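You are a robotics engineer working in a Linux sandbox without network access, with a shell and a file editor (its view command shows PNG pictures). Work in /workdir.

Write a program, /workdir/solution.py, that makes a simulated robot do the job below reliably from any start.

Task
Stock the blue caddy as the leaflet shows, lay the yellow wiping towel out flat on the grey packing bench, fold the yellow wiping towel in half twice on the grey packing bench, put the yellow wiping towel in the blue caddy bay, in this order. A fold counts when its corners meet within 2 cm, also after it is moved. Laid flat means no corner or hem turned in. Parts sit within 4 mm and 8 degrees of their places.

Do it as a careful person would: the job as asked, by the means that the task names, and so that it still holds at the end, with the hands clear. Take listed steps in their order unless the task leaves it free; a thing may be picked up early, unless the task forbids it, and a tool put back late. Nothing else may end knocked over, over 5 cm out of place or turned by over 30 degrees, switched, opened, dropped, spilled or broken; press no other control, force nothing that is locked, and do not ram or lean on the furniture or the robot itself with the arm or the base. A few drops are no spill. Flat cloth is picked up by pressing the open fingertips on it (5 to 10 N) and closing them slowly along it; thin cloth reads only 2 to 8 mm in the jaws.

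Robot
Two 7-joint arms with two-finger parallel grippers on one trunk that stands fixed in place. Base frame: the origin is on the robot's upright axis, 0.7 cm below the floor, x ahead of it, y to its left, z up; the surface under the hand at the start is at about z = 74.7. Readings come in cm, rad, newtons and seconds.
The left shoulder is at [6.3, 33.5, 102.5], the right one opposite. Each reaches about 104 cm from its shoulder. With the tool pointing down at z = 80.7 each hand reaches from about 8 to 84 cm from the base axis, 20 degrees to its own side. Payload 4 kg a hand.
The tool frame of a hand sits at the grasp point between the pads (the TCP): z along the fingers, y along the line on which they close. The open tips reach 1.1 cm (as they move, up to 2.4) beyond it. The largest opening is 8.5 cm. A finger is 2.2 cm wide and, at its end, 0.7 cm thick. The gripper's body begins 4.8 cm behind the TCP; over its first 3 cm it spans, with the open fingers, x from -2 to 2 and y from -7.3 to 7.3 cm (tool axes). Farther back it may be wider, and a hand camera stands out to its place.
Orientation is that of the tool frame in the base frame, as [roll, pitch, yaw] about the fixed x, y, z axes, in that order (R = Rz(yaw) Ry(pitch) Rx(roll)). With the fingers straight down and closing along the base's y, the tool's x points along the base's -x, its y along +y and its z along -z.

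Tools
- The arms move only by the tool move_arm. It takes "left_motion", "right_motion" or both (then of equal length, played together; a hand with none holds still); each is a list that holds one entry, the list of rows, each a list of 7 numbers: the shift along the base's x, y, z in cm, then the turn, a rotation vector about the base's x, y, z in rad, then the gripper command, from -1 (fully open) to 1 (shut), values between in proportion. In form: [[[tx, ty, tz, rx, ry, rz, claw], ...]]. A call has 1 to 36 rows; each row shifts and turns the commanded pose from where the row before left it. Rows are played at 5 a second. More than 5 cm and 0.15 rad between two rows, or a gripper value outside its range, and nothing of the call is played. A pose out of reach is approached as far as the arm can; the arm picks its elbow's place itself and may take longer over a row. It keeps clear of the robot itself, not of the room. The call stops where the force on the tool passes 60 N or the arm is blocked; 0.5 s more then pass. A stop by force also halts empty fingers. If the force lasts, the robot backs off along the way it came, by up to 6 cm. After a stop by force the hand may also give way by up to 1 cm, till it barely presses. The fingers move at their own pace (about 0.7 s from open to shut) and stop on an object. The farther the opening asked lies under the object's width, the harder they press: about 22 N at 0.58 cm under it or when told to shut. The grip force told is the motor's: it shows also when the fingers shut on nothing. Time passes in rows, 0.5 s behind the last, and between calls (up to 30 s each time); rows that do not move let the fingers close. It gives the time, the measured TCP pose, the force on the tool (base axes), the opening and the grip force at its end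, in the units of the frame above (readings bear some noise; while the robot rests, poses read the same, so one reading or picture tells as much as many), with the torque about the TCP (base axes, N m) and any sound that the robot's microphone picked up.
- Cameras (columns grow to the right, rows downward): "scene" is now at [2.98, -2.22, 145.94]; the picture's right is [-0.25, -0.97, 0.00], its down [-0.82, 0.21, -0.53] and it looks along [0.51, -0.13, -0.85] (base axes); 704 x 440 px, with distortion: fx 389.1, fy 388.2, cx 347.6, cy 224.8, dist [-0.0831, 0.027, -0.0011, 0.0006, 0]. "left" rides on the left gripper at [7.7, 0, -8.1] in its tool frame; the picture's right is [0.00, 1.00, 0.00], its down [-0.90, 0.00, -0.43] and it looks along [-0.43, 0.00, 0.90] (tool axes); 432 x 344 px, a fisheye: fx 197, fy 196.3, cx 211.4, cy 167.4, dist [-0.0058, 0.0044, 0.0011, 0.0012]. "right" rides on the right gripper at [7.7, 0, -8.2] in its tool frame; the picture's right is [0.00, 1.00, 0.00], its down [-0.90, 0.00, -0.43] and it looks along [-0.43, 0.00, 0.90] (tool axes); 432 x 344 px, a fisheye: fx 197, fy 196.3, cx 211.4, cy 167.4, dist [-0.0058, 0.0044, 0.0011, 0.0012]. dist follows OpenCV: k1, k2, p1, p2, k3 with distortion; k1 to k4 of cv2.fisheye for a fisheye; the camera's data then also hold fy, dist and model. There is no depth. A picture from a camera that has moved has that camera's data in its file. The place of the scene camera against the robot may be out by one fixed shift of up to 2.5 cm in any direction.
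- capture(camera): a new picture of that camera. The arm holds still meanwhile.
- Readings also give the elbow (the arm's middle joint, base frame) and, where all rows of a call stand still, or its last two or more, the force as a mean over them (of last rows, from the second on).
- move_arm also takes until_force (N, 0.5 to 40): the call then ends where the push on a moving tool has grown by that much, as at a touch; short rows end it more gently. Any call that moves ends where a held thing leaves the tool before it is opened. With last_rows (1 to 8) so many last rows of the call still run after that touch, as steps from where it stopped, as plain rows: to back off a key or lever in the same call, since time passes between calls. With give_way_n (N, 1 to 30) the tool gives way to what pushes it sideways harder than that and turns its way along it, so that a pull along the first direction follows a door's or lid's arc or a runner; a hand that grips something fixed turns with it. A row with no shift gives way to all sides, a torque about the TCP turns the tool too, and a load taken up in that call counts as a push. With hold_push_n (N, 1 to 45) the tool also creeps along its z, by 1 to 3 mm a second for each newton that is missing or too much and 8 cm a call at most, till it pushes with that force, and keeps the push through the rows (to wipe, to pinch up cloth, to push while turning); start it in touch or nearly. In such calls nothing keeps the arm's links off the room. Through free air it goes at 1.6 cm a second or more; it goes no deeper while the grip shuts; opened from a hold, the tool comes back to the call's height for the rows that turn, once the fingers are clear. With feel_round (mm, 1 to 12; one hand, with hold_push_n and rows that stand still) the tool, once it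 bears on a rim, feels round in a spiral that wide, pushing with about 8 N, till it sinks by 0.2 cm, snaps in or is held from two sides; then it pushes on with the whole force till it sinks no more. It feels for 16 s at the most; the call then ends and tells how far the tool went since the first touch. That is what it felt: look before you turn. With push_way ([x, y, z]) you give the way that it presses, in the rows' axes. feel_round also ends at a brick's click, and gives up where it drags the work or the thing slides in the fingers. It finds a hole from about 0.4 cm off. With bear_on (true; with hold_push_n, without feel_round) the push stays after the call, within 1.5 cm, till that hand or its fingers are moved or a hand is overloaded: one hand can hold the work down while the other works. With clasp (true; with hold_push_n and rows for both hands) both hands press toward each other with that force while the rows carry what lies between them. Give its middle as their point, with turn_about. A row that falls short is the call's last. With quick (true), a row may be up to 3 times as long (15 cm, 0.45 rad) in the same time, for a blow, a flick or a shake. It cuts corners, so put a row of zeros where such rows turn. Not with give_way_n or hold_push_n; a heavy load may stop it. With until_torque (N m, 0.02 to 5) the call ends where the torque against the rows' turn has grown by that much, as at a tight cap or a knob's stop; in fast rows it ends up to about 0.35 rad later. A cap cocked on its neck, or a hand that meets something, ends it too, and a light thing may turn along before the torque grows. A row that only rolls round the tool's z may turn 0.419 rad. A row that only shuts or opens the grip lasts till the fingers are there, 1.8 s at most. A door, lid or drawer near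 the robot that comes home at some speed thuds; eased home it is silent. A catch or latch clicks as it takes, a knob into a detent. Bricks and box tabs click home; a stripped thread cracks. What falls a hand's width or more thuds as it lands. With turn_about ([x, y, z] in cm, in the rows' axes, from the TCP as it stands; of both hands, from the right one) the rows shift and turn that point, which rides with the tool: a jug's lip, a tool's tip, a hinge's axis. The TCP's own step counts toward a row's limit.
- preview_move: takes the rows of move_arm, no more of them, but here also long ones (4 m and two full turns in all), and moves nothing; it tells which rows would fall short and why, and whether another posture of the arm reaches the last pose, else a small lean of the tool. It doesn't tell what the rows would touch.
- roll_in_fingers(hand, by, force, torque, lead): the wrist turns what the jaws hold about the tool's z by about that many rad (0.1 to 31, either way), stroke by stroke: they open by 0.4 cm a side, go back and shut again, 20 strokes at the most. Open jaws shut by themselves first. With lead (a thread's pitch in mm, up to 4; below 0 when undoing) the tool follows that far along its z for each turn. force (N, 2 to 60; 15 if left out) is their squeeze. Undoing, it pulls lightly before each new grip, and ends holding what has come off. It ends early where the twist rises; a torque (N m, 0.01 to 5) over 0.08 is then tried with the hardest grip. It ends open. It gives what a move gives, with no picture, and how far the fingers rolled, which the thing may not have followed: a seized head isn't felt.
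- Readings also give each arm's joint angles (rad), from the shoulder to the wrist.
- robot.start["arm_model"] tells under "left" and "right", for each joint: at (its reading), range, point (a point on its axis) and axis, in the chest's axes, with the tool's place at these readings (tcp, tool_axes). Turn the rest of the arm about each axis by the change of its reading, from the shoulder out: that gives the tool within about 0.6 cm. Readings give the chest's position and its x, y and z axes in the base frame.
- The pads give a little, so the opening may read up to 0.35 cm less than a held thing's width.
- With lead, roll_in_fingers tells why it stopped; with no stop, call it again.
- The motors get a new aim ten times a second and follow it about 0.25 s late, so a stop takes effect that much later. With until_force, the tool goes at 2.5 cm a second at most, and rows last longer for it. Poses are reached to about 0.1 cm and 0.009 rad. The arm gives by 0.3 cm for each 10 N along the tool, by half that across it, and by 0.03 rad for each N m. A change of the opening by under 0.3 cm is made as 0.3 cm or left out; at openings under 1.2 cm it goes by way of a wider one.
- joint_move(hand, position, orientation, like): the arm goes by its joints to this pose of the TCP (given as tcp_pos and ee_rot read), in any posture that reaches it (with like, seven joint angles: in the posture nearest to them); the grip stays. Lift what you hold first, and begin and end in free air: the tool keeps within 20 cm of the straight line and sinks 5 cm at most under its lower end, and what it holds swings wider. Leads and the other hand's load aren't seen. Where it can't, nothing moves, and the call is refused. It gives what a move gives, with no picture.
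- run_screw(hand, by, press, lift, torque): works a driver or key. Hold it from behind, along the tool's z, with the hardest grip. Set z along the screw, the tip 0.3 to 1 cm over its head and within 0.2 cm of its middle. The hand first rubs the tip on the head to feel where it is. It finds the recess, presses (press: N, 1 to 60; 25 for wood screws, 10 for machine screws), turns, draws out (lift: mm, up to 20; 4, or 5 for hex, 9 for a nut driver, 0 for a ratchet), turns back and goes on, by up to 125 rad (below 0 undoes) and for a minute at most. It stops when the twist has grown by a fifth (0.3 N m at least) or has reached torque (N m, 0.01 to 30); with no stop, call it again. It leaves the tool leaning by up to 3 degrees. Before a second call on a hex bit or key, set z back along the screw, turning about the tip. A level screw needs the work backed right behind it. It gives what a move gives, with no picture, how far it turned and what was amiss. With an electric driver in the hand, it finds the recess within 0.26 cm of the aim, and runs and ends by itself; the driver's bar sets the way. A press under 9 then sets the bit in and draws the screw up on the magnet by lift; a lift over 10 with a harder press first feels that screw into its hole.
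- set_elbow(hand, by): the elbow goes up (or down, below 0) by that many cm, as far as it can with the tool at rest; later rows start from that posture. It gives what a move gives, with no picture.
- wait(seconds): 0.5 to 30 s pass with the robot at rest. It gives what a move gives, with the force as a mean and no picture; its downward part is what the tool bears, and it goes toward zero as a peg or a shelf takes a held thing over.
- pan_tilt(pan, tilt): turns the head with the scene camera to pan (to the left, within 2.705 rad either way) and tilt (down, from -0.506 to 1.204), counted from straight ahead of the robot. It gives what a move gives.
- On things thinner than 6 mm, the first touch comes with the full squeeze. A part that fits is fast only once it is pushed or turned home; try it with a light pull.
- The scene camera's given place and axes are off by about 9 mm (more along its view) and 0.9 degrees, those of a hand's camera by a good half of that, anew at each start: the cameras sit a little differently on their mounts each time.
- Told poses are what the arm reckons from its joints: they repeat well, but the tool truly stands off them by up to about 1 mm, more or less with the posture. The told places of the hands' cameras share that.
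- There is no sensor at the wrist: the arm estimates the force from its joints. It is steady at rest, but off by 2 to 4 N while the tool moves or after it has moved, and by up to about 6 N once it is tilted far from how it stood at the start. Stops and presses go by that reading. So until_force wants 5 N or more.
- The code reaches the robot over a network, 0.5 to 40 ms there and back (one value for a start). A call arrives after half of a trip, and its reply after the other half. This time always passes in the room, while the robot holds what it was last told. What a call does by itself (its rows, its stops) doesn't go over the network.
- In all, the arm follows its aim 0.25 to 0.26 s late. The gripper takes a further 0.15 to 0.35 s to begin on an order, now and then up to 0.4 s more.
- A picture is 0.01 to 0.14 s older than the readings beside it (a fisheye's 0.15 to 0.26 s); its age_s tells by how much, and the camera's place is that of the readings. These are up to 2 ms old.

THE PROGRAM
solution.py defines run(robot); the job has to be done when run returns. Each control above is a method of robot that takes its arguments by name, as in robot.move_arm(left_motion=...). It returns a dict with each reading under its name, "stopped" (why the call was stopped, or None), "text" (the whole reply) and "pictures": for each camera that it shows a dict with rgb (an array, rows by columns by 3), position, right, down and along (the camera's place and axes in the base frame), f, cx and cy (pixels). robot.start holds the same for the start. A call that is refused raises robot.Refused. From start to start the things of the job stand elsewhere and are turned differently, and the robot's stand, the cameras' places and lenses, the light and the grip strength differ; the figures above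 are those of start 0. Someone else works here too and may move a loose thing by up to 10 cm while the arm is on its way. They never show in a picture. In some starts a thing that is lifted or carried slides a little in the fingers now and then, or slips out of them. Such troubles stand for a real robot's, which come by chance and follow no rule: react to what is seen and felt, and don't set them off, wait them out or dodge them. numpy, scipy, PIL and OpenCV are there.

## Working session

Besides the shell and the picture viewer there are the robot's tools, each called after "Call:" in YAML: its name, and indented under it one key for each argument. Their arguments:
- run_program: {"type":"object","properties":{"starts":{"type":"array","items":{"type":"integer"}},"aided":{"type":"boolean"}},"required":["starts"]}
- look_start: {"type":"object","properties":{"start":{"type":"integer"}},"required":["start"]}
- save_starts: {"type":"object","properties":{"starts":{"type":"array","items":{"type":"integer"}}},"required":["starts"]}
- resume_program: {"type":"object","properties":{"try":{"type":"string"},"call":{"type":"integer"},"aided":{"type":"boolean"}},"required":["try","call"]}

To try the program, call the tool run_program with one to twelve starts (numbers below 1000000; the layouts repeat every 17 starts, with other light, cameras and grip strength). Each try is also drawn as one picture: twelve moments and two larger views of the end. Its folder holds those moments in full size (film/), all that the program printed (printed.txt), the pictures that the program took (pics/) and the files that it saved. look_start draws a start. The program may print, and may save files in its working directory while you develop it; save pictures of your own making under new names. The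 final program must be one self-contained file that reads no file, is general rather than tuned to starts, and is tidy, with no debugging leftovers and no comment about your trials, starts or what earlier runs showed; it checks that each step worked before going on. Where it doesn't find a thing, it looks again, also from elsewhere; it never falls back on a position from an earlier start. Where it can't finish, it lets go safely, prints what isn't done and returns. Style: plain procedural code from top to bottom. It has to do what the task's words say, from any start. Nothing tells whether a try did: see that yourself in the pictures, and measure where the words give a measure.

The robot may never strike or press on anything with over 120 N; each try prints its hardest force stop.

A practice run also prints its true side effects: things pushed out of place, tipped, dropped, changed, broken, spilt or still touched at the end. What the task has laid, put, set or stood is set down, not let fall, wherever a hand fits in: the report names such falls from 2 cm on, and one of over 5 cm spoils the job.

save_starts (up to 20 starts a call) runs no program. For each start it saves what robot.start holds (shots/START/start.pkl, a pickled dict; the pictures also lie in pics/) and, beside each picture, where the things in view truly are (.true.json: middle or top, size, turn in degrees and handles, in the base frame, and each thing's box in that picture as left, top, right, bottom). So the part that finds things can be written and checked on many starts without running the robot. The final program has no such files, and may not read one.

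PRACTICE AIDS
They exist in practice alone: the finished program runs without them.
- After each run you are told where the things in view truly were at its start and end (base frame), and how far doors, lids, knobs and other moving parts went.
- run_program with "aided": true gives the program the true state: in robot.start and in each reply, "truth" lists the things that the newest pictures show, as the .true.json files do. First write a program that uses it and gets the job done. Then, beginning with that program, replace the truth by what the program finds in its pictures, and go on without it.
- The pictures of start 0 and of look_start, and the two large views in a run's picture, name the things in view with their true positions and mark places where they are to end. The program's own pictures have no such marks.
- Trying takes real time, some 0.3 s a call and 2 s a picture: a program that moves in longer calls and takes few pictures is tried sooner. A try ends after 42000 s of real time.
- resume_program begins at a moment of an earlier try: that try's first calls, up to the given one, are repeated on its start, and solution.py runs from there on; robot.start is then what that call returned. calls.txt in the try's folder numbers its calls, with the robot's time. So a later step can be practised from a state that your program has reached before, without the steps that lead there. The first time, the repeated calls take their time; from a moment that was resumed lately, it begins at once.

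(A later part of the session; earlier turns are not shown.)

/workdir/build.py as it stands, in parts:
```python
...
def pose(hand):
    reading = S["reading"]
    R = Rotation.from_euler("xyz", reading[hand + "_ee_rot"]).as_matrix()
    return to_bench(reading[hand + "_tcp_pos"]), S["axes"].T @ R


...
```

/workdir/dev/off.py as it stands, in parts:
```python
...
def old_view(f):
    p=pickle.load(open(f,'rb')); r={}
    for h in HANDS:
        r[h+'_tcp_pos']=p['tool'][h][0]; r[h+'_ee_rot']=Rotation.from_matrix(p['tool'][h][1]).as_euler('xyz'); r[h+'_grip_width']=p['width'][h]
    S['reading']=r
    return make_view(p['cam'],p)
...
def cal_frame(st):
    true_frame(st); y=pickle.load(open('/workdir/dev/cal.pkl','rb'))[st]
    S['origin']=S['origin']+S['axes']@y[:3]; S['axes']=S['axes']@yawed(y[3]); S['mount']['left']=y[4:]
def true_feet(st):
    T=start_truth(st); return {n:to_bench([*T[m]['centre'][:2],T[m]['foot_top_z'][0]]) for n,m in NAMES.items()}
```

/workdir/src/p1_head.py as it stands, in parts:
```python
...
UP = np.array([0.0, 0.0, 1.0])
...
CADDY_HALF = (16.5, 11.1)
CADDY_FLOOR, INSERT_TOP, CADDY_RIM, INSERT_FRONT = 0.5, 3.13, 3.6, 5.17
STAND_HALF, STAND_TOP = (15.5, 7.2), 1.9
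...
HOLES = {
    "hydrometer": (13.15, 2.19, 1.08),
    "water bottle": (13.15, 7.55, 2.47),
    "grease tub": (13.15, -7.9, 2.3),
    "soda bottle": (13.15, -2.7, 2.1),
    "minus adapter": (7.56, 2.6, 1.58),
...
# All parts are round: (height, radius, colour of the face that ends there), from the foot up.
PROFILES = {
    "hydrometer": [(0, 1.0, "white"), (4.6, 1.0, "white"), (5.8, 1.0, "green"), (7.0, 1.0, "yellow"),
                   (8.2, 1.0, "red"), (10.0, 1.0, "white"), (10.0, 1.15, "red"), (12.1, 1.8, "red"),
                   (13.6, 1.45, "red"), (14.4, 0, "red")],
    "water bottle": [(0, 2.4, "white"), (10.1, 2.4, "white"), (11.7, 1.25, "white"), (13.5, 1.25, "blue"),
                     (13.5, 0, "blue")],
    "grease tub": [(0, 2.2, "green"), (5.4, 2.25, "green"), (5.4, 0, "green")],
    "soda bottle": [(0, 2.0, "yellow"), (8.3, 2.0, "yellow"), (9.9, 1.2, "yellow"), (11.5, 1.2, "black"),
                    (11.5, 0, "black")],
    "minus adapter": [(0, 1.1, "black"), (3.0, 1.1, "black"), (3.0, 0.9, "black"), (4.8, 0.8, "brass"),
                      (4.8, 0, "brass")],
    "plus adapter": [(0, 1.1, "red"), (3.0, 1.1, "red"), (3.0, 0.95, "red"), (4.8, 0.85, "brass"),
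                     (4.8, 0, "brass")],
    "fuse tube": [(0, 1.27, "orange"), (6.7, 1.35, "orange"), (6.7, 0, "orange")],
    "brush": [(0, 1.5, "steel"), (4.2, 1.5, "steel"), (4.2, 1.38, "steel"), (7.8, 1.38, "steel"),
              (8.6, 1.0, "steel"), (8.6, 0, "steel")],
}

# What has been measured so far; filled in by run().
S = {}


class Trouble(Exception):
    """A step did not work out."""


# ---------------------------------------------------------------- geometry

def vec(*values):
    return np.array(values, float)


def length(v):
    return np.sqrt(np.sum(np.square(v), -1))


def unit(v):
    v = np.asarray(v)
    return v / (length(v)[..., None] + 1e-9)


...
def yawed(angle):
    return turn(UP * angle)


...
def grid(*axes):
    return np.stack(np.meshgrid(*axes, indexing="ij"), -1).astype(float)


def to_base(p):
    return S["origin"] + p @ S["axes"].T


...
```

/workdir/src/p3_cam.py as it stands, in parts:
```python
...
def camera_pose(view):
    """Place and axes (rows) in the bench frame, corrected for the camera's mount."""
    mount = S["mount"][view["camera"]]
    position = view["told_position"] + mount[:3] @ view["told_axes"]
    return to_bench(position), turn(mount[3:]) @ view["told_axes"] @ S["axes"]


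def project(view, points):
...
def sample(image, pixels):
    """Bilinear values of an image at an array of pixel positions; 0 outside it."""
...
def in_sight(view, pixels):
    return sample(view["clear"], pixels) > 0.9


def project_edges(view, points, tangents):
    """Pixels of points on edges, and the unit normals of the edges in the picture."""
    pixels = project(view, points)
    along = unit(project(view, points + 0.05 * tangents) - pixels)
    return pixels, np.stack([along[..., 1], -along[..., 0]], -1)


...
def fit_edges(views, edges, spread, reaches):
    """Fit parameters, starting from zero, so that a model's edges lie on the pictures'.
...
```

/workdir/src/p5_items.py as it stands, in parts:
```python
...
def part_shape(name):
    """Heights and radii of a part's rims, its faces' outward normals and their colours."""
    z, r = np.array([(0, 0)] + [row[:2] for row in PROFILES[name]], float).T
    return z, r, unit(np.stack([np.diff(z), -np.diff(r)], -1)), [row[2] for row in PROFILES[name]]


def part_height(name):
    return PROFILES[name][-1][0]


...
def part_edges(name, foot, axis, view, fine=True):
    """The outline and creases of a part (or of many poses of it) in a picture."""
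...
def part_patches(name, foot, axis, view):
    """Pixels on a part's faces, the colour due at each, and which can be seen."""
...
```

```bash
cd /workdir; python3 - <<'E'
s=open('src/p1_head.py').read()
a=s.index('PROFILES = {'); b=s.index('# What has been measured')
s=s[:a]+'''PROFILES = {
    "hydrometer": [(0, 0.98, "white"), (4.6, 0.98, "white"), (5.8, 0.97, "green"), (7.0, 0.97, "yellow"),
                   (8.2, 0.98, "red"), (10.1, 1.0, "white"), (10.1, 1.12, "red"), (11.9, 1.81, "red"),
                   (13.75, 1.39, "red"), (14.4, 0, "red")],
    "water bottle": [(0, 2.38, "white"), (10.25, 2.42, "white"), (11.8, 1.16, "white"), (13.42, 1.17, "blue"),
                     (13.42, 0, "blue")],
    "grease tub": [(0, 2.06, "green"), (5.33, 2.21, "green"), (5.33, 0, "green")],
    "soda bottle": [(0, 1.92, "yellow"), (8.1, 1.97, "yellow"), (9.83, 1.13, "yellow"), (11.4, 1.16, "black"),
                    (11.4, 0, "black")],
    "minus adapter": [(0, 1.0, "black"), (2.97, 1.06, "black"), (2.97, 0.88, "black"), (4.75, 0.8, "brass"),
                      (4.75, 0, "brass")],
    "plus adapter": [(0, 1.0, "red"), (2.97, 1.07, "red"), (2.97, 0.88, "red"), (4.77, 0.81, "brass"),
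                     (4.77, 0, "brass")],
    "fuse tube": [(0, 1.16, "orange"), (6.64, 1.31, "orange"), (6.64, 0, "orange")],
    "brush": [(0, 1.44, "steel"), (4.0, 1.48, "steel"), (4.0, 1.38, "steel"), (8.0, 1.32, "steel"),
              (8.6, 1.02, "steel"), (8.6, 0, "steel")],
}

# Colours as the shares of red and green (each with its spread) and a range of
# brightness, where the room's grey has the brightness 1.
COLOURS = {
    "red": (0.59, 0.09, 0.22, 0.04, 0.25, 3.0),
    "orange": (0.56, 0.055, 0.305, 0.022, 0.3, 3.0),
    "brass": (0.495, 0.045, 0.37, 0.02, 0.3, 3.0),
    "yellow": (0.475, 0.05, 0.4, 0.025, 0.4, 3.0),
    "green": (0.27, 0.06, 0.47, 0.06, 0.2, 3.0),
    "blue": (0.19, 0.055, 0.3, 0.04, 0.3, 3.0),
    "wood": (0.42, 0.035, 0.338, 0.02, 0.4, 3.0),
    "black": (0.34, 0.08, 0.333, 0.05, 0.0, 0.4),
    "white": (0.333, 0.035, 0.333, 0.025, 0.7, 3.0),
    "steel": (0.337, 0.07, 0.333, 0.03, 0.35, 3.0),
    "insert": (0.33, 0.03, 0.333, 0.02, 0.3, 0.8),
}

'''+s[b:]
open('src/p1_head.py','w').write(s)
E
cat >> src/p3_cam.py <<'E'
def colour_map(view, colour):
    """How well each pixel has a colour, from 0 to 1."""
    if colour not in view:
        red, red_spread, green, green_spread, darkest, brightest = COLOURS[colour]
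        rgb = cv2.GaussianBlur(view["rgb"], (0, 0), 0.9)
        share, bright = rgb / rgb.sum(-1, keepdims=True), rgb.max(-1)
        off = ((share[..., 0] - red) / red_spread) ** 2 + ((share[..., 1] - green) / green_spread) ** 2
        off += ((bright - np.clip(bright, darkest, brightest)) / 0.08) ** 2
        view[colour] = 1 / (1 + (off / 2) ** 3)
    return view[colour]


def edge_map(view):
    """Per pixel, the direction of the edge there (as a doubled angle), long where it is distinct."""
    if "edges" not in view:
        smooth = cv2.GaussianBlur(np.sqrt(view["rgb"]), (0, 0), 0.9)
        dy, dx = np.gradient(smooth, axis=(0, 1))
        tensor = np.stack([dx * dx - dy * dy, 2 * dx * dy, dx * dx + dy * dy], -1).sum(2)
        tensor = cv2.GaussianBlur(tensor, (0, 0), 0.9)
        floor = 4 * np.median(tensor[..., 2][view["clear"] > 0]) + 1e-4
        view["edges"] = (tensor[..., :2] / (tensor[..., 2:] + floor)).astype(np.float32)
    return view["edges"]


def colour_at(views, points, colour):
    """How well the views agree that points have a colour, and how many of them see each."""
    total = count = 0
    for view in views:
        pixels = project(view, points.astype(np.float32))
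        seen = in_sight(view, pixels)
        total, count = total + seen * sample(colour_map(view, colour), pixels), count + seen
    return (total / np.maximum(count, 1)).astype(np.float32), count


E
cat > src/p4_room.py <<'E'
# ---------------------------------------------------------------- the room

def own_axes(points, place):
    """Points in the axes of something flat that lies at (x, y, yaw)."""
    return (points - vec(place[0], place[1], 0)) @ yawed(place[2])


def on_caddy(points, place=None):
    place = S["caddy"] if place is None else place
    return np.asarray(points, float) @ yawed(place[2]).T + vec(place[0], place[1], 0)


def beyond(*excesses):
    """Distance from a solid, given by how much points exceed it along perpendicular ways."""
    return np.sqrt(sum(np.maximum(e, 0) ** 2 for e in excesses)) + np.minimum(np.maximum.reduce(excesses), 0)


def part_distance(points, name, foot, axis):
    z, r = part_shape(name)[:2]
    along = (points - foot) @ axis
    out = np.sqrt(np.maximum(np.sum((points - foot) ** 2, -1) - along ** 2, 0))
    wide = np.flatnonzero(r > 0.75 * r.max())
    low, high = max(wide[0] - 1, 0), min(wide[-1] + 1, len(z) - 1)
    belly = beyond(out - r.max(), z[low] - along, along - (z[high] + z[wide[-1]]) / 2)
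    return np.minimum(belly, beyond(out - r[1:-1].min(), -along, along - z[-1]))


def loose_distance(points, without=None):
    """Distance of points from the caddy, the stand and the parts."""
    x, y, z = np.moveaxis(own_axes(points, S["caddy"]), -1, 0)
    outline = beyond(np.abs(x) - CADDY_HALF[0], np.abs(y) - CADDY_HALF[1])
    nearest = np.minimum(beyond(np.abs(outline + 0.25) - 0.25, z - CADDY_RIM),
                         beyond(np.maximum(outline, INSERT_FRONT - x), z - INSERT_TOP))
    if S["stand"] is not None:
        x, y, z = np.moveaxis(own_axes(points, S["stand"]), -1, 0)
        nearest = np.minimum(nearest, beyond(np.abs(x) - STAND_HALF[0], np.abs(y) - STAND_HALF[1], z - STAND_TOP))
    for name, (foot, axis) in S["parts"].items():
        if name != without:
            nearest = np.minimum(nearest, part_distance(points, name, foot, axis))
    return nearest


def unhidden(view, points, without=None, first=0.5):
    """Whether nothing known stands between the camera and each point."""
    rays = unit(camera_pose(view)[0] - points)
    return loose_distance(points[:, None] + rays[:, None] * np.arange(first, 20, 0.5)[:, None], without).min(1) > 0.1


def match_plan(views, middle, half, height, cell, yaws, plan):
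    """Where a flat pattern lies within half of middle: (x, y, yaw) and a score up to 1.

    plan(x, y) gives, for each colour, weights over the pattern's own axes.
    """
    steps = np.arange(-half - 22, half + 22.01, cell)
    ground = grid(middle[0] + steps, middle[1] + steps, [height])[:, :, 0]
    patch = np.arange(-22, 22.01, cell)
    patch = grid(patch, patch, [0])[:, :, 0]
    maps = {}
    for colour in plan(patch[..., 0], patch[..., 1]):
        agreed, count = colour_at(views, ground, colour)
        maps[colour] = ((2 * agreed - 1) * (count > 0)).astype(np.float32)
    best = None, -np.inf
    for yaw in yaws:
        local = own_axes(patch, (0, 0, yaw))
        weights = plan(local[..., 0], local[..., 1])
        score = sum(cv2.matchTemplate(maps[c], w.astype(np.float32), cv2.TM_CCORR) for c, w in weights.items())
        score /= sum(np.abs(w).sum() for w in weights.values())
        i, j = np.unravel_index(score.argmax(), score.shape)
        if score[i, j] > best[1]:
            best = vec(middle[0] - half + i * cell, middle[1] - half + j * cell, yaw), score[i, j]
    return best


def caddy_plan(x, y):
    outline = np.maximum(np.abs(x) - CADDY_HALF[0], np.abs(y) - CADDY_HALF[1])
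    insert = (outline < -0.5) & (x > INSERT_FRONT)
    for hole_x, hole_y, radius in HOLES.values():
        insert &= np.hypot(x - hole_x, y - hole_y) > radius + 0.2
    return {"blue": 1.0 * ((outline < 0) & (x < INSERT_FRONT)) - 2.0 * ((outline > 0) & (outline < 2)) - 2.0 * insert,
            "insert": 1.0 * insert}


def stand_plan(x, y):
    outline = np.maximum(np.abs(x) - STAND_HALF[0], np.abs(y) - STAND_HALF[1])
    return {"wood": 1.0 * (outline < 0) - 1.0 * ((outline > 0) & (outline < 2))}


def caddy_edges(view, place, cache):
    """The caddy's holes and rim in a picture."""
    a = np.arange(20) * np.pi / 10
    t = np.linspace(-0.92, 0.92, 16)
    points = [np.c_[x + r * np.cos(a), y + r * np.sin(a), INSERT_TOP + 0 * a] for x, y, r in HOLES.values()]
    tangents = [np.c_[-np.sin(a), np.cos(a), 0 * a]] * len(HOLES)
    lines = [(0, INSERT_FRONT, INSERT_TOP)] + [(k, s * CADDY_HALF[k], CADDY_RIM) for k in (0, 1) for s in (-1, 1)]
    for k, at, height in lines:
        points.append(np.eye(3)[k] * at + np.outer(t * CADDY_HALF[1 - k], np.eye(3)[1 - k]) + UP * height)
        tangents.append(np.tile(np.eye(3)[1 - k], (len(t), 1)))
    points = on_caddy(np.vstack(points), place)
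    if id(view) not in cache:
        camera = own_axes(camera_pose(view)[0], place)
        far_sides = [True] + [camera[k] / at < 1 for k, at, _ in lines[1:]]
        distinct = np.r_[[True] * (len(a) * len(HOLES)), np.repeat(far_sides, len(t))]
        cache[id(view)] = distinct & unhidden(view, points + 0.15 * UP)
    return (*project_edges(view, points, np.vstack(tangents) @ yawed(place[2]).T), cache[id(view)])


def shift_frame(by):
    """Move the bench frame by (x, y, z, yaw)."""
    S["origin"], S["axes"] = to_base(by[:3]), S["axes"] @ yawed(by[3])


def calibrate(views, frame_spread, mount_spread, reaches):
    """Fit the bench frame and one camera's mount to the caddy as the views show it."""
    camera = views[0]["camera"]
    origin, axes, mount, cache = S["origin"], S["axes"], S["mount"][camera], {}

    def edges(x, view):
        S.update(origin=origin, axes=axes)
        shift_frame(x[:4])
        S["mount"][camera] = mount + x[4:]
        return caddy_edges(view, S["caddy"], cache)

    spread = np.r_[frame_spread * vec(1, 1, 1, 0.04), mount_spread * vec(1, 1, 1.6, 0.02, 0.02, 0.02)]
    x, _, matched = fit_edges(views, edges, spread, reaches)
    edges(x, views[0])
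    return matched


E
cat >> src/p5_items.py <<'E'
def pose_scores(name, feet, axes, views, fine=False):
    """For many poses of a part, how well its edges and its colours show (each up to 1)."""
    feet, axes = feet.astype(np.float32), axes.astype(np.float32)
    sums = np.zeros((4, len(feet)))
    for view, start in itertools.product(views, range(0, len(feet), 3000)):
        some = slice(start, start + 3000)
        pixels, n, seen, points = part_edges(name, feet[some], axes[some], view, fine)
        seen &= in_sight(view, pixels)
        if fine:
            seen &= unhidden(view, points.reshape(-1, 3), name).reshape(seen.shape)
        edge = sample(edge_map(view), pixels)
        aligned = edge[..., 0] * (n[..., 0] ** 2 - n[..., 1] ** 2) + edge[..., 1] * 2 * n[..., 0] * n[..., 1]
        sums[:2, some] += (aligned * seen).sum(1), seen.sum(1)
        pixels, colours, seen, points = part_patches(name, feet[some], axes[some], view)
        seen &= in_sight(view, pixels)
        if fine:
            seen &= unhidden(view, points.reshape(-1, 3), name).reshape(seen.shape)
        for colour in sorted(set(colours)):
            which = np.array(colours) == colour
            sums[2, some] += (sample(colour_map(view, colour), pixels[:, which]) * seen[:, which]).sum(1)
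        sums[3, some] += seen.sum(1)
    return sums[0] / (sums[1] + 12), sums[2] / (sums[3] + 3)


def fit_part(name, foot, axis, views, reaches=(4, 2.5, 1.5), shift=0.5, tilt=0.03):
    """Refine a part's pose.  Returns foot, axis, a score and the doubt about its place."""
    half = part_height(name) / 2
    middle, across = foot + half * axis, np.linalg.svd(axis[None])[2][1:]
    free = {id(view): unhidden(view, part_edges(name, foot, axis, view)[3], name) for view in views}

    def moved(x):
        new_axis = unit(axis + x[3:] @ across)
        return middle + x[:3] - half * new_axis, new_axis

    def edges(x, view):
        pixels, normals, seen, _ = part_edges(name, *moved(x), view)
        return pixels, normals, seen & free[id(view)]

    x, error, matched = fit_edges(views, edges, np.r_[shift * np.ones(3), tilt, tilt], reaches)
    foot, axis = moved(x)
    edge, colour = pose_scores(name, foot[None], axis[None], views, fine=True)
    return foot, axis, float(np.sqrt(max(edge[0], 0) * matched) * colour[0]), float(length(error[:2]))


def standing_poses(name, low, high):
    cell = 0.3 if name == "brush" else 0.35
    feet = grid(np.arange(low[0], high[0], cell), np.arange(low[1], high[1], cell), [0.2]).reshape(-1, 3)
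    raised = [feet]
    if S["stand"] is not None:
        raised.append(feet[np.all(np.abs(own_axes(feet, S["stand"])[:, :2]) < STAND_HALF, 1)] + UP * (STAND_TOP - 0.2))
    local = own_axes(feet, S["caddy"])
    on_insert = np.all(np.abs(local[:, :2]) < CADDY_HALF, 1) & (local[:, 0] > INSERT_FRONT)
    feet = np.vstack(raised + [feet[on_insert] + UP * (INSERT_TOP - 0.2)])
    return feet, np.tile(UP, (len(feet), 1))


def fallen_poses(name, low, high):
    height, radius = part_height(name), part_shape(name)[1].max()
    spots = grid(np.arange(low[0], high[0], 0.7), np.arange(low[1], high[1], 0.7), [0]).reshape(-1, 3)
    feet, axes = [], []
    for (pitch, lift), yaw in itertools.product(((0.03, 0.2), (0.03, 2.3), (0.35, 0.2), (-0.3, 0.2)), range(0, 360, 15)):
        axis = yawed(np.radians(yaw)) @ vec(np.cos(pitch), 0, np.sin(pitch))
        feet.append(spots + UP * (radius + lift + abs(axis[2]) * height / 2) - axis * height / 2)
        axes.append(np.tile(axis, (len(spots), 1)))
    return np.vstack(feet).astype(np.float32), np.vstack(axes).astype(np.float32)


def likely_poses(name, feet, axes, views):
    """The poses whose axis runs through space that has the part's colours."""
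    z, _, _, colours = part_shape(name)
    low, high = feet.min(0) - [15, 15, 0], feet.max(0) + 15
    low[2], high[2] = 0, 19
    space = grid(*[np.arange(a, b + 0.8, 0.8) for a, b in zip(low, high)])
    votes = np.zeros(len(feet), np.float32)
    for colour in sorted(set(colours) - {"white", "steel"}):
        agreed, count = colour_at(views, space, colour)
        agreed *= count / (count + 0.5)
        for k in np.flatnonzero((np.array(colours) == colour) & (np.diff(z) > 1)):
            for along in (0.75 * z[k] + 0.25 * z[k + 1], 0.25 * z[k] + 0.75 * z[k + 1]):
                cells = np.clip(np.rint((feet + along * axes - low) / 0.8).astype(int), 0, np.array(agreed.shape) - 1)
                votes += agreed[tuple(cells.T)]
    return np.flatnonzero(votes >= 0.6 * votes.max())


def search_part(name, views, low, high, poses=standing_poses):
    """The best fit of a part between two corners of the bench, as fit_part gives it."""
    feet, axes = poses(name, low, high)
    keep = likely_poses(name, feet, axes, views)
    keep = keep[loose_distance(feet[keep] + axes[keep] * (part_height(name) - 0.8), name) > 0.3]
    feet, axes = feet[keep], axes[keep]
    score = np.prod(pose_scores(name, feet, axes, views), 0)
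    best = None, None, 0.0, np.inf
    for _ in range(4 if len(score) else 0):
        k = score.argmax()
        tilt = 0.03 if poses is standing_poses else 0.15
        found = fit_part(name, feet[k].astype(float), axes[k].astype(float), views, tilt=tilt)
        best = max(best, found, key=lambda fit: fit[2])
        score[length(feet - feet[k]) < 1.2] = -1
        if best[2] > 0.6:
            break
    return best


E
cat > t.py <<'E'
exec(open('dev/off.py').read())
for st in (0,1,8,16):
    cal_frame(st); FT=true_feet(st)
    V=[old_view(f) for f in sorted(glob.glob(f'runs/007_start{st}/s0*'))[7:16]]
    t=time.time(); S.update(caddy=np.zeros(3),parts={}); S['stand'],sc=match_plan(V,(0,20),15,1.9,.25,np.radians(np.arange(-20,21,2)),stand_plan); print(st,S['stand'],sc,time.time()-t)
    for n in HOLES:
        t=time.time(); f,a,s,d=search_part(n,V,(-22,-13),(39,32)); S['parts'][n]=(f,a)
        print('  ',n,f-FT[n],a[:2],round(s,2),round(d,3),round(time.time()-t,1))
E
time python3 t.py
```

```text
0 [-0.75 21.25 -0.03] 0.62245387 0.14942169189453125
   hydrometer [-0.05 -0.21  0.17] [-0.    0.01] 0.33 0.026 1.3
   water bottle [-0.08  0.12  0.06] [-0.  0.] 0.64 0.025 0.3
   grease tub [-0.17  0.1  -0.03] [-0.   -0.01] 0.42 0.072 0.4
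   soda bottle [-0.17  0.16 -0.01] [-0.   -0.01] 0.39 0.077 0.7
   minus adapter [-0.16 -0.15  0.28] [ 0.01 -0.01] 0.42 0.063 0.6
   plus adapter [-0.12  0.2   0.1 ] [-0.01 -0.01] 0.28 0.053 0.6
   fuse tube [-0.01  0.33 -0.13] [-0.   -0.01] 0.49 0.066 0.5
   brush [-17.79 -22.57  -0.03] [-0.   -0.03] 0.29 0.062 2.8
1 [-0.75 21.5   0.  ] 0.62817806 0.14135408401489258
   hydrometer [ 0.01 -0.    0.01] [0. 0.] 0.48 0.021 1.3
   water bottle [ 0.01 -0.02  0.  ] [-0.  0.] 0.74 0.027 0.3
   grease tub [-0.01  0.03 -0.03] [-0.01 -0.01] 0.73 0.044 0.2
   soda bottle [0.06 0.04 0.03] [-0.01 -0.01] 0.58 0.04 0.7
   minus adapter [ 0.13  0.08 -0.02] [-0.01 -0.01] 0.37 0.08 0.6
   plus adapter [-0.02  0.04 -0.01] [-0.   -0.01] 0.35 0.047 0.6
   fuse tube [ 0.16 -0.13  0.01] [-0.01  0.  ] 0.61 0.045 0.2
   brush [-0.   -0.09  0.05] [-0.  0.] 0.48 0.031 2.8
8 [-0.75 21.25 -0.03] 0.65053105 0.14027833938598633
   hydrometer [0.   0.   0.04] [ 0. -0.] 0.51 0.025 1.3
   water bottle [ 0.08 -0.04  0.03] [-0.01  0.  ] 0.76 0.023 0.3
   grease tub [ 0.2  -0.01  0.02] [-0.01 -0.01] 0.69 0.044 0.2
   soda bottle [ 0.17 -0.   -0.02] [-0.01 -0.01] 0.55 0.072 0.7
   minus adapter [ 0.15 -0.04  0.1 ] [-0.   -0.01] 0.49 0.045 0.6
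   plus adapter [-0.02  0.03  0.08] [ 0.01 -0.  ] 0.44 0.027 0.6
   fuse tube [ 0.06 -0.29  0.11] [-0.01  0.02] 0.57 0.07 0.5
   brush [ 0.17 -0.18  0.15] [-0.01  0.01] 0.5 0.037 2.7
16 [-0.75 21.25 -0.03] 0.54671955 0.13880443572998047
   hydrometer [-0.03 -0.06 -0.02] [0. 0.] 0.53 0.02 1.3
   water bottle [-0.02 -0.02 -0.04] [0. 0.] 0.74 0.024 0.3
   grease tub [ 0.02 -0.02 -0.08] [-0.01 -0.01] 0.51 0.062 0.5
   soda bottle [ 0.06  0.04 -0.01] [-0.02 -0.01] 0.6 0.047 0.4
   minus adapter [-0.08 -0.04  0.03] [0.02 0.  ] 0.46 0.059 0.7
   plus adapter [-0.   -0.02 -0.04] [ 0.   -0.01] 0.34 0.045 0.7
   fuse tube [ 0.05 -0.11  0.01] [-0.01  0.  ] 0.66 0.03 0.3
   brush [ -4.79 -21.98  -0.96] [-0.01  0.  ] 0.4 0.058 2.7
real	0m29.016s
user	0m29.718s
sys	0m0.572s
```

```bash
cd /workdir && ls && wc -l src/* dev/*.py && cat src/p1_head.py src/p2_arm.py
```

```text
build.py
dev
pics
runs
shots
solution.py
src
start0
t.py
tab.py
v
  131 src/p1_head.py
   52 src/p2_arm.py
  175 src/p3_cam.py
  128 src/p4_room.py
  175 src/p5_items.py
   63 dev/base0.py
   21 dev/e1.py
   17 dev/e2.py
   17 dev/e3.py
   17 dev/e4.py
   19 dev/e5.py
   16 dev/e6.py
   20 dev/e7.py
   36 dev/fit_caddy_geometry.py
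   54 dev/kin0.py
  117 dev/lib0.py
   16 dev/mont.py
   31 dev/off.py
   17 dev/tv.py
 1122 total
"""Stock the call-out caddy, then lay out, fold and stow the yellow towel.

Lengths are in cm, angles in rad unless a name says degrees.  All planning is
done in the bench frame, which is measured anew at every start: its origin is
on the bench top under the caddy's middle, x runs from the bay to the holes,
y to the left and z up.
"""
import itertools

import cv2
import numpy as np
from scipy.spatial.transform import Rotation

HANDS = ("left", "right")
UP = np.array([0.0, 0.0, 1.0])
WIDEST = 8.5

# The caddy in its own axes: half size, heights, and where the insert begins.
CADDY_HALF = (16.5, 11.1)
CADDY_FLOOR, INSERT_TOP, CADDY_RIM, INSERT_FRONT = 0.5, 3.13, 3.6, 5.17
STAND_HALF, STAND_TOP = (15.5, 7.2), 1.9

# The leaflet's steps in order: each part and its hole (x, y, radius seen from above).
HOLES = {
    "hydrometer": (13.15, 2.19, 1.08),
    "water bottle": (13.15, 7.55, 2.47),
    "grease tub": (13.15, -7.9, 2.3),
    "soda bottle": (13.15, -2.7, 2.1),
    "minus adapter": (7.56, 2.6, 1.58),
    "plus adapter": (7.56, 7.6, 1.14),
    "fuse tube": (7.56, -7.9, 1.39),
    "brush": (7.56, -2.7, 1.6),
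}

# All parts are round: (height, radius, colour of the face that ends there), from the foot up.
PROFILES = {
    "hydrometer": [(0, 0.98, "white"), (4.6, 0.98, "white"), (5.8, 0.97, "green"), (7.0, 0.97, "yellow"),
                   (8.2, 0.98, "red"), (10.1, 1.0, "white"), (10.1, 1.12, "red"), (11.9, 1.81, "red"),
                   (13.75, 1.39, "red"), (14.4, 0, "red")],
    "water bottle": [(0, 2.38, "white"), (10.25, 2.42, "white"), (11.8, 1.16, "white"), (13.42, 1.17, "blue"),
                     (13.42, 0, "blue")],
    "grease tub": [(0, 2.06, "green"), (5.33, 2.21, "green"), (5.33, 0, "green")],
    "soda bottle": [(0, 1.92, "yellow"), (8.1, 1.97, "yellow"), (9.83, 1.13, "yellow"), (11.4, 1.16, "black"),
                    (11.4, 0, "black")],
    "minus adapter": [(0, 1.0, "black"), (2.97, 1.06, "black"), (2.97, 0.88, "black"), (4.75, 0.8, "brass"),
                      (4.75, 0, "brass")],
    "plus adapter": [(0, 1.0, "red"), (2.97, 1.07, "red"), (2.97, 0.88, "red"), (4.77, 0.81, "brass"),
                     (4.77, 0, "brass")],
    "fuse tube": [(0, 1.16, "orange"), (6.64, 1.31, "orange"), (6.64, 0, "orange")],
    "brush": [(0, 1.44, "steel"), (4.0, 1.48, "steel"), (4.0, 1.38, "steel"), (8.0, 1.32, "steel"),
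              (8.6, 1.02, "steel"), (8.6, 0, "steel")],
}

# Colours as the shares of red and green (each with its spread) and a range of
# brightness, where the room's grey has the brightness 1.
COLOURS = {
    "red": (0.59, 0.09, 0.22, 0.04, 0.25, 3.0),
    "orange": (0.56, 0.055, 0.305, 0.022, 0.3, 3.0),
    "brass": (0.495, 0.045, 0.37, 0.02, 0.3, 3.0),
    "yellow": (0.475, 0.05, 0.4, 0.025, 0.4, 3.0),
    "green": (0.27, 0.06, 0.47, 0.06, 0.2, 3.0),
    "blue": (0.19, 0.055, 0.3, 0.04, 0.3, 3.0),
    "wood": (0.42, 0.035, 0.338, 0.02, 0.4, 3.0),
    "black": (0.34, 0.08, 0.333, 0.05, 0.0, 0.4),
    "white": (0.333, 0.035, 0.333, 0.025, 0.7, 3.0),
    "steel": (0.337, 0.07, 0.333, 0.03, 0.35, 3.0),
    "insert": (0.33, 0.03, 0.333, 0.02, 0.3, 0.8),
}

# What has been measured so far; filled in by run().
S = {}


class Trouble(Exception):
    """A step did not work out."""


# ---------------------------------------------------------------- geometry

def vec(*values):
    return np.array(values, float)


def length(v):
    return np.sqrt(np.sum(np.square(v), -1))


def unit(v):
    v = np.asarray(v)
    return v / (length(v)[..., None] + 1e-9)


def turn(rotation_vector):
    return cv2.Rodrigues(np.asarray(rotation_vector, float))[0]


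def turn_of(matrix):
    return Rotation.from_matrix(matrix).as_rotvec()


def yawed(angle):
    return turn(UP * angle)


def wrapped(angle):
    return (angle + np.pi) % (2 * np.pi) - np.pi


def heading(v):
    return np.arctan2(v[1], v[0])


def tool_down(yaw_degrees, lean_degrees=0.0):
    """Tool orientation with level jaws.  At yaw 0 the camera is on the -x side;
    a positive lean tips the wrist toward the camera's side."""
    lean = turn([0.0, -np.radians(lean_degrees), 0.0])
    return yawed(np.radians(yaw_degrees)) @ lean @ np.diag([-1.0, 1.0, -1.0])


def grid(*axes):
    return np.stack(np.meshgrid(*axes, indexing="ij"), -1).astype(float)


def to_base(p):
    return S["origin"] + p @ S["axes"].T


def to_bench(p):
    return (np.asarray(p, float) - S["origin"]) @ S["axes"]


# -------------------------------------------------------------------- arms

FINGER_BLOCKS = 9


def prism(half_width, outline, middle=0.0):
    """Corners of a block with the given (y, z) outline, in tool axes."""
    return np.array([(middle + s * half_width, y, z) for s in (-1, 1) for y, z in outline])


def oblong(half_width, low, high):
    return [(-half_width, low), (half_width, low), (half_width, high), (-half_width, high)]


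def tip_reach(width):
    """How far the fingertips reach beyond the TCP at an opening."""
    return np.sqrt(5.715 ** 2 - (width / 2 - 0.6) ** 2) - 3.3


def hand_blocks(width):
    """The hand as convex blocks; the first FINGER_BLOCKS show in its own camera."""
    w, tip = width / 2, tip_reach(width)
    knuckle = (6.3 + 0.28 * w - 0.025 * w * w, -6.6 - 0.72 * w)
    blocks = []
    for s in (-1, 1):
        for half_width, outline in (
                (1.1, [(w, tip), (w + 0.75, tip), (w + 1.3, tip - 1.2), (w + 1.3, tip - 4.5), (w, tip - 4.5)]),
                (1.4, [(w + 0.3, tip - 4.1), (w + 3.1, tip - 4.7), (w + 3.2, tip - 5.8), (w + 0.3, tip - 5.6)]),
                (1.5, [(w + 1.9, tip - 5.2), (w + 3.2, tip - 4.9), knuckle, (3.6, -9.0)]),
                (2.0, [(w + 0.1, tip - 4.4), (w + 1.4, tip - 4.6), (2.2, -8.2), (0.5, -7.8)])):
            blocks.append(prism(half_width, [(s * y, z) for y, z in outline]))
    blocks.append(prism(1.9, [(-2.2, -5.2), (2.2, -5.2), (4.2, -8.6), (3.8, -11.0), (-3.8, -11.0), (-4.2, -8.6)]))
    blocks.append(prism(1.7, oblong(1.6, -12.0, -8.2), 8.4))
    blocks.append(prism(1.8, oblong(1.2, -13.2, -10.8), 5.3))
    blocks.append(prism(1.3, oblong(1.8, -12.8, -8.8), -4.4))
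    blocks.append(prism(2.5, oblong(4.8, -18.0, -14.2), 6.0))
    ring = [(np.cos(a), np.sin(a)) for a in np.arange(10) * np.pi / 5]
    for radius, low, high in ((3.9, -16.0, -10.6), (4.2, -26.0, -16.0), (6.0, -36.0, -26.0)):
        blocks.append(np.array([(radius * x, radius * y, z) for z in (low, high) for x, y in ring]))
    return blocks


def pose(hand):
    reading = S["reading"]
    R = Rotation.from_euler("xyz", reading[hand + "_ee_rot"]).as_matrix()
    return to_bench(reading[hand + "_tcp_pos"]), S["axes"].T @ R


def opening(hand):
    return S["reading"][hand + "_grip_width"]
```

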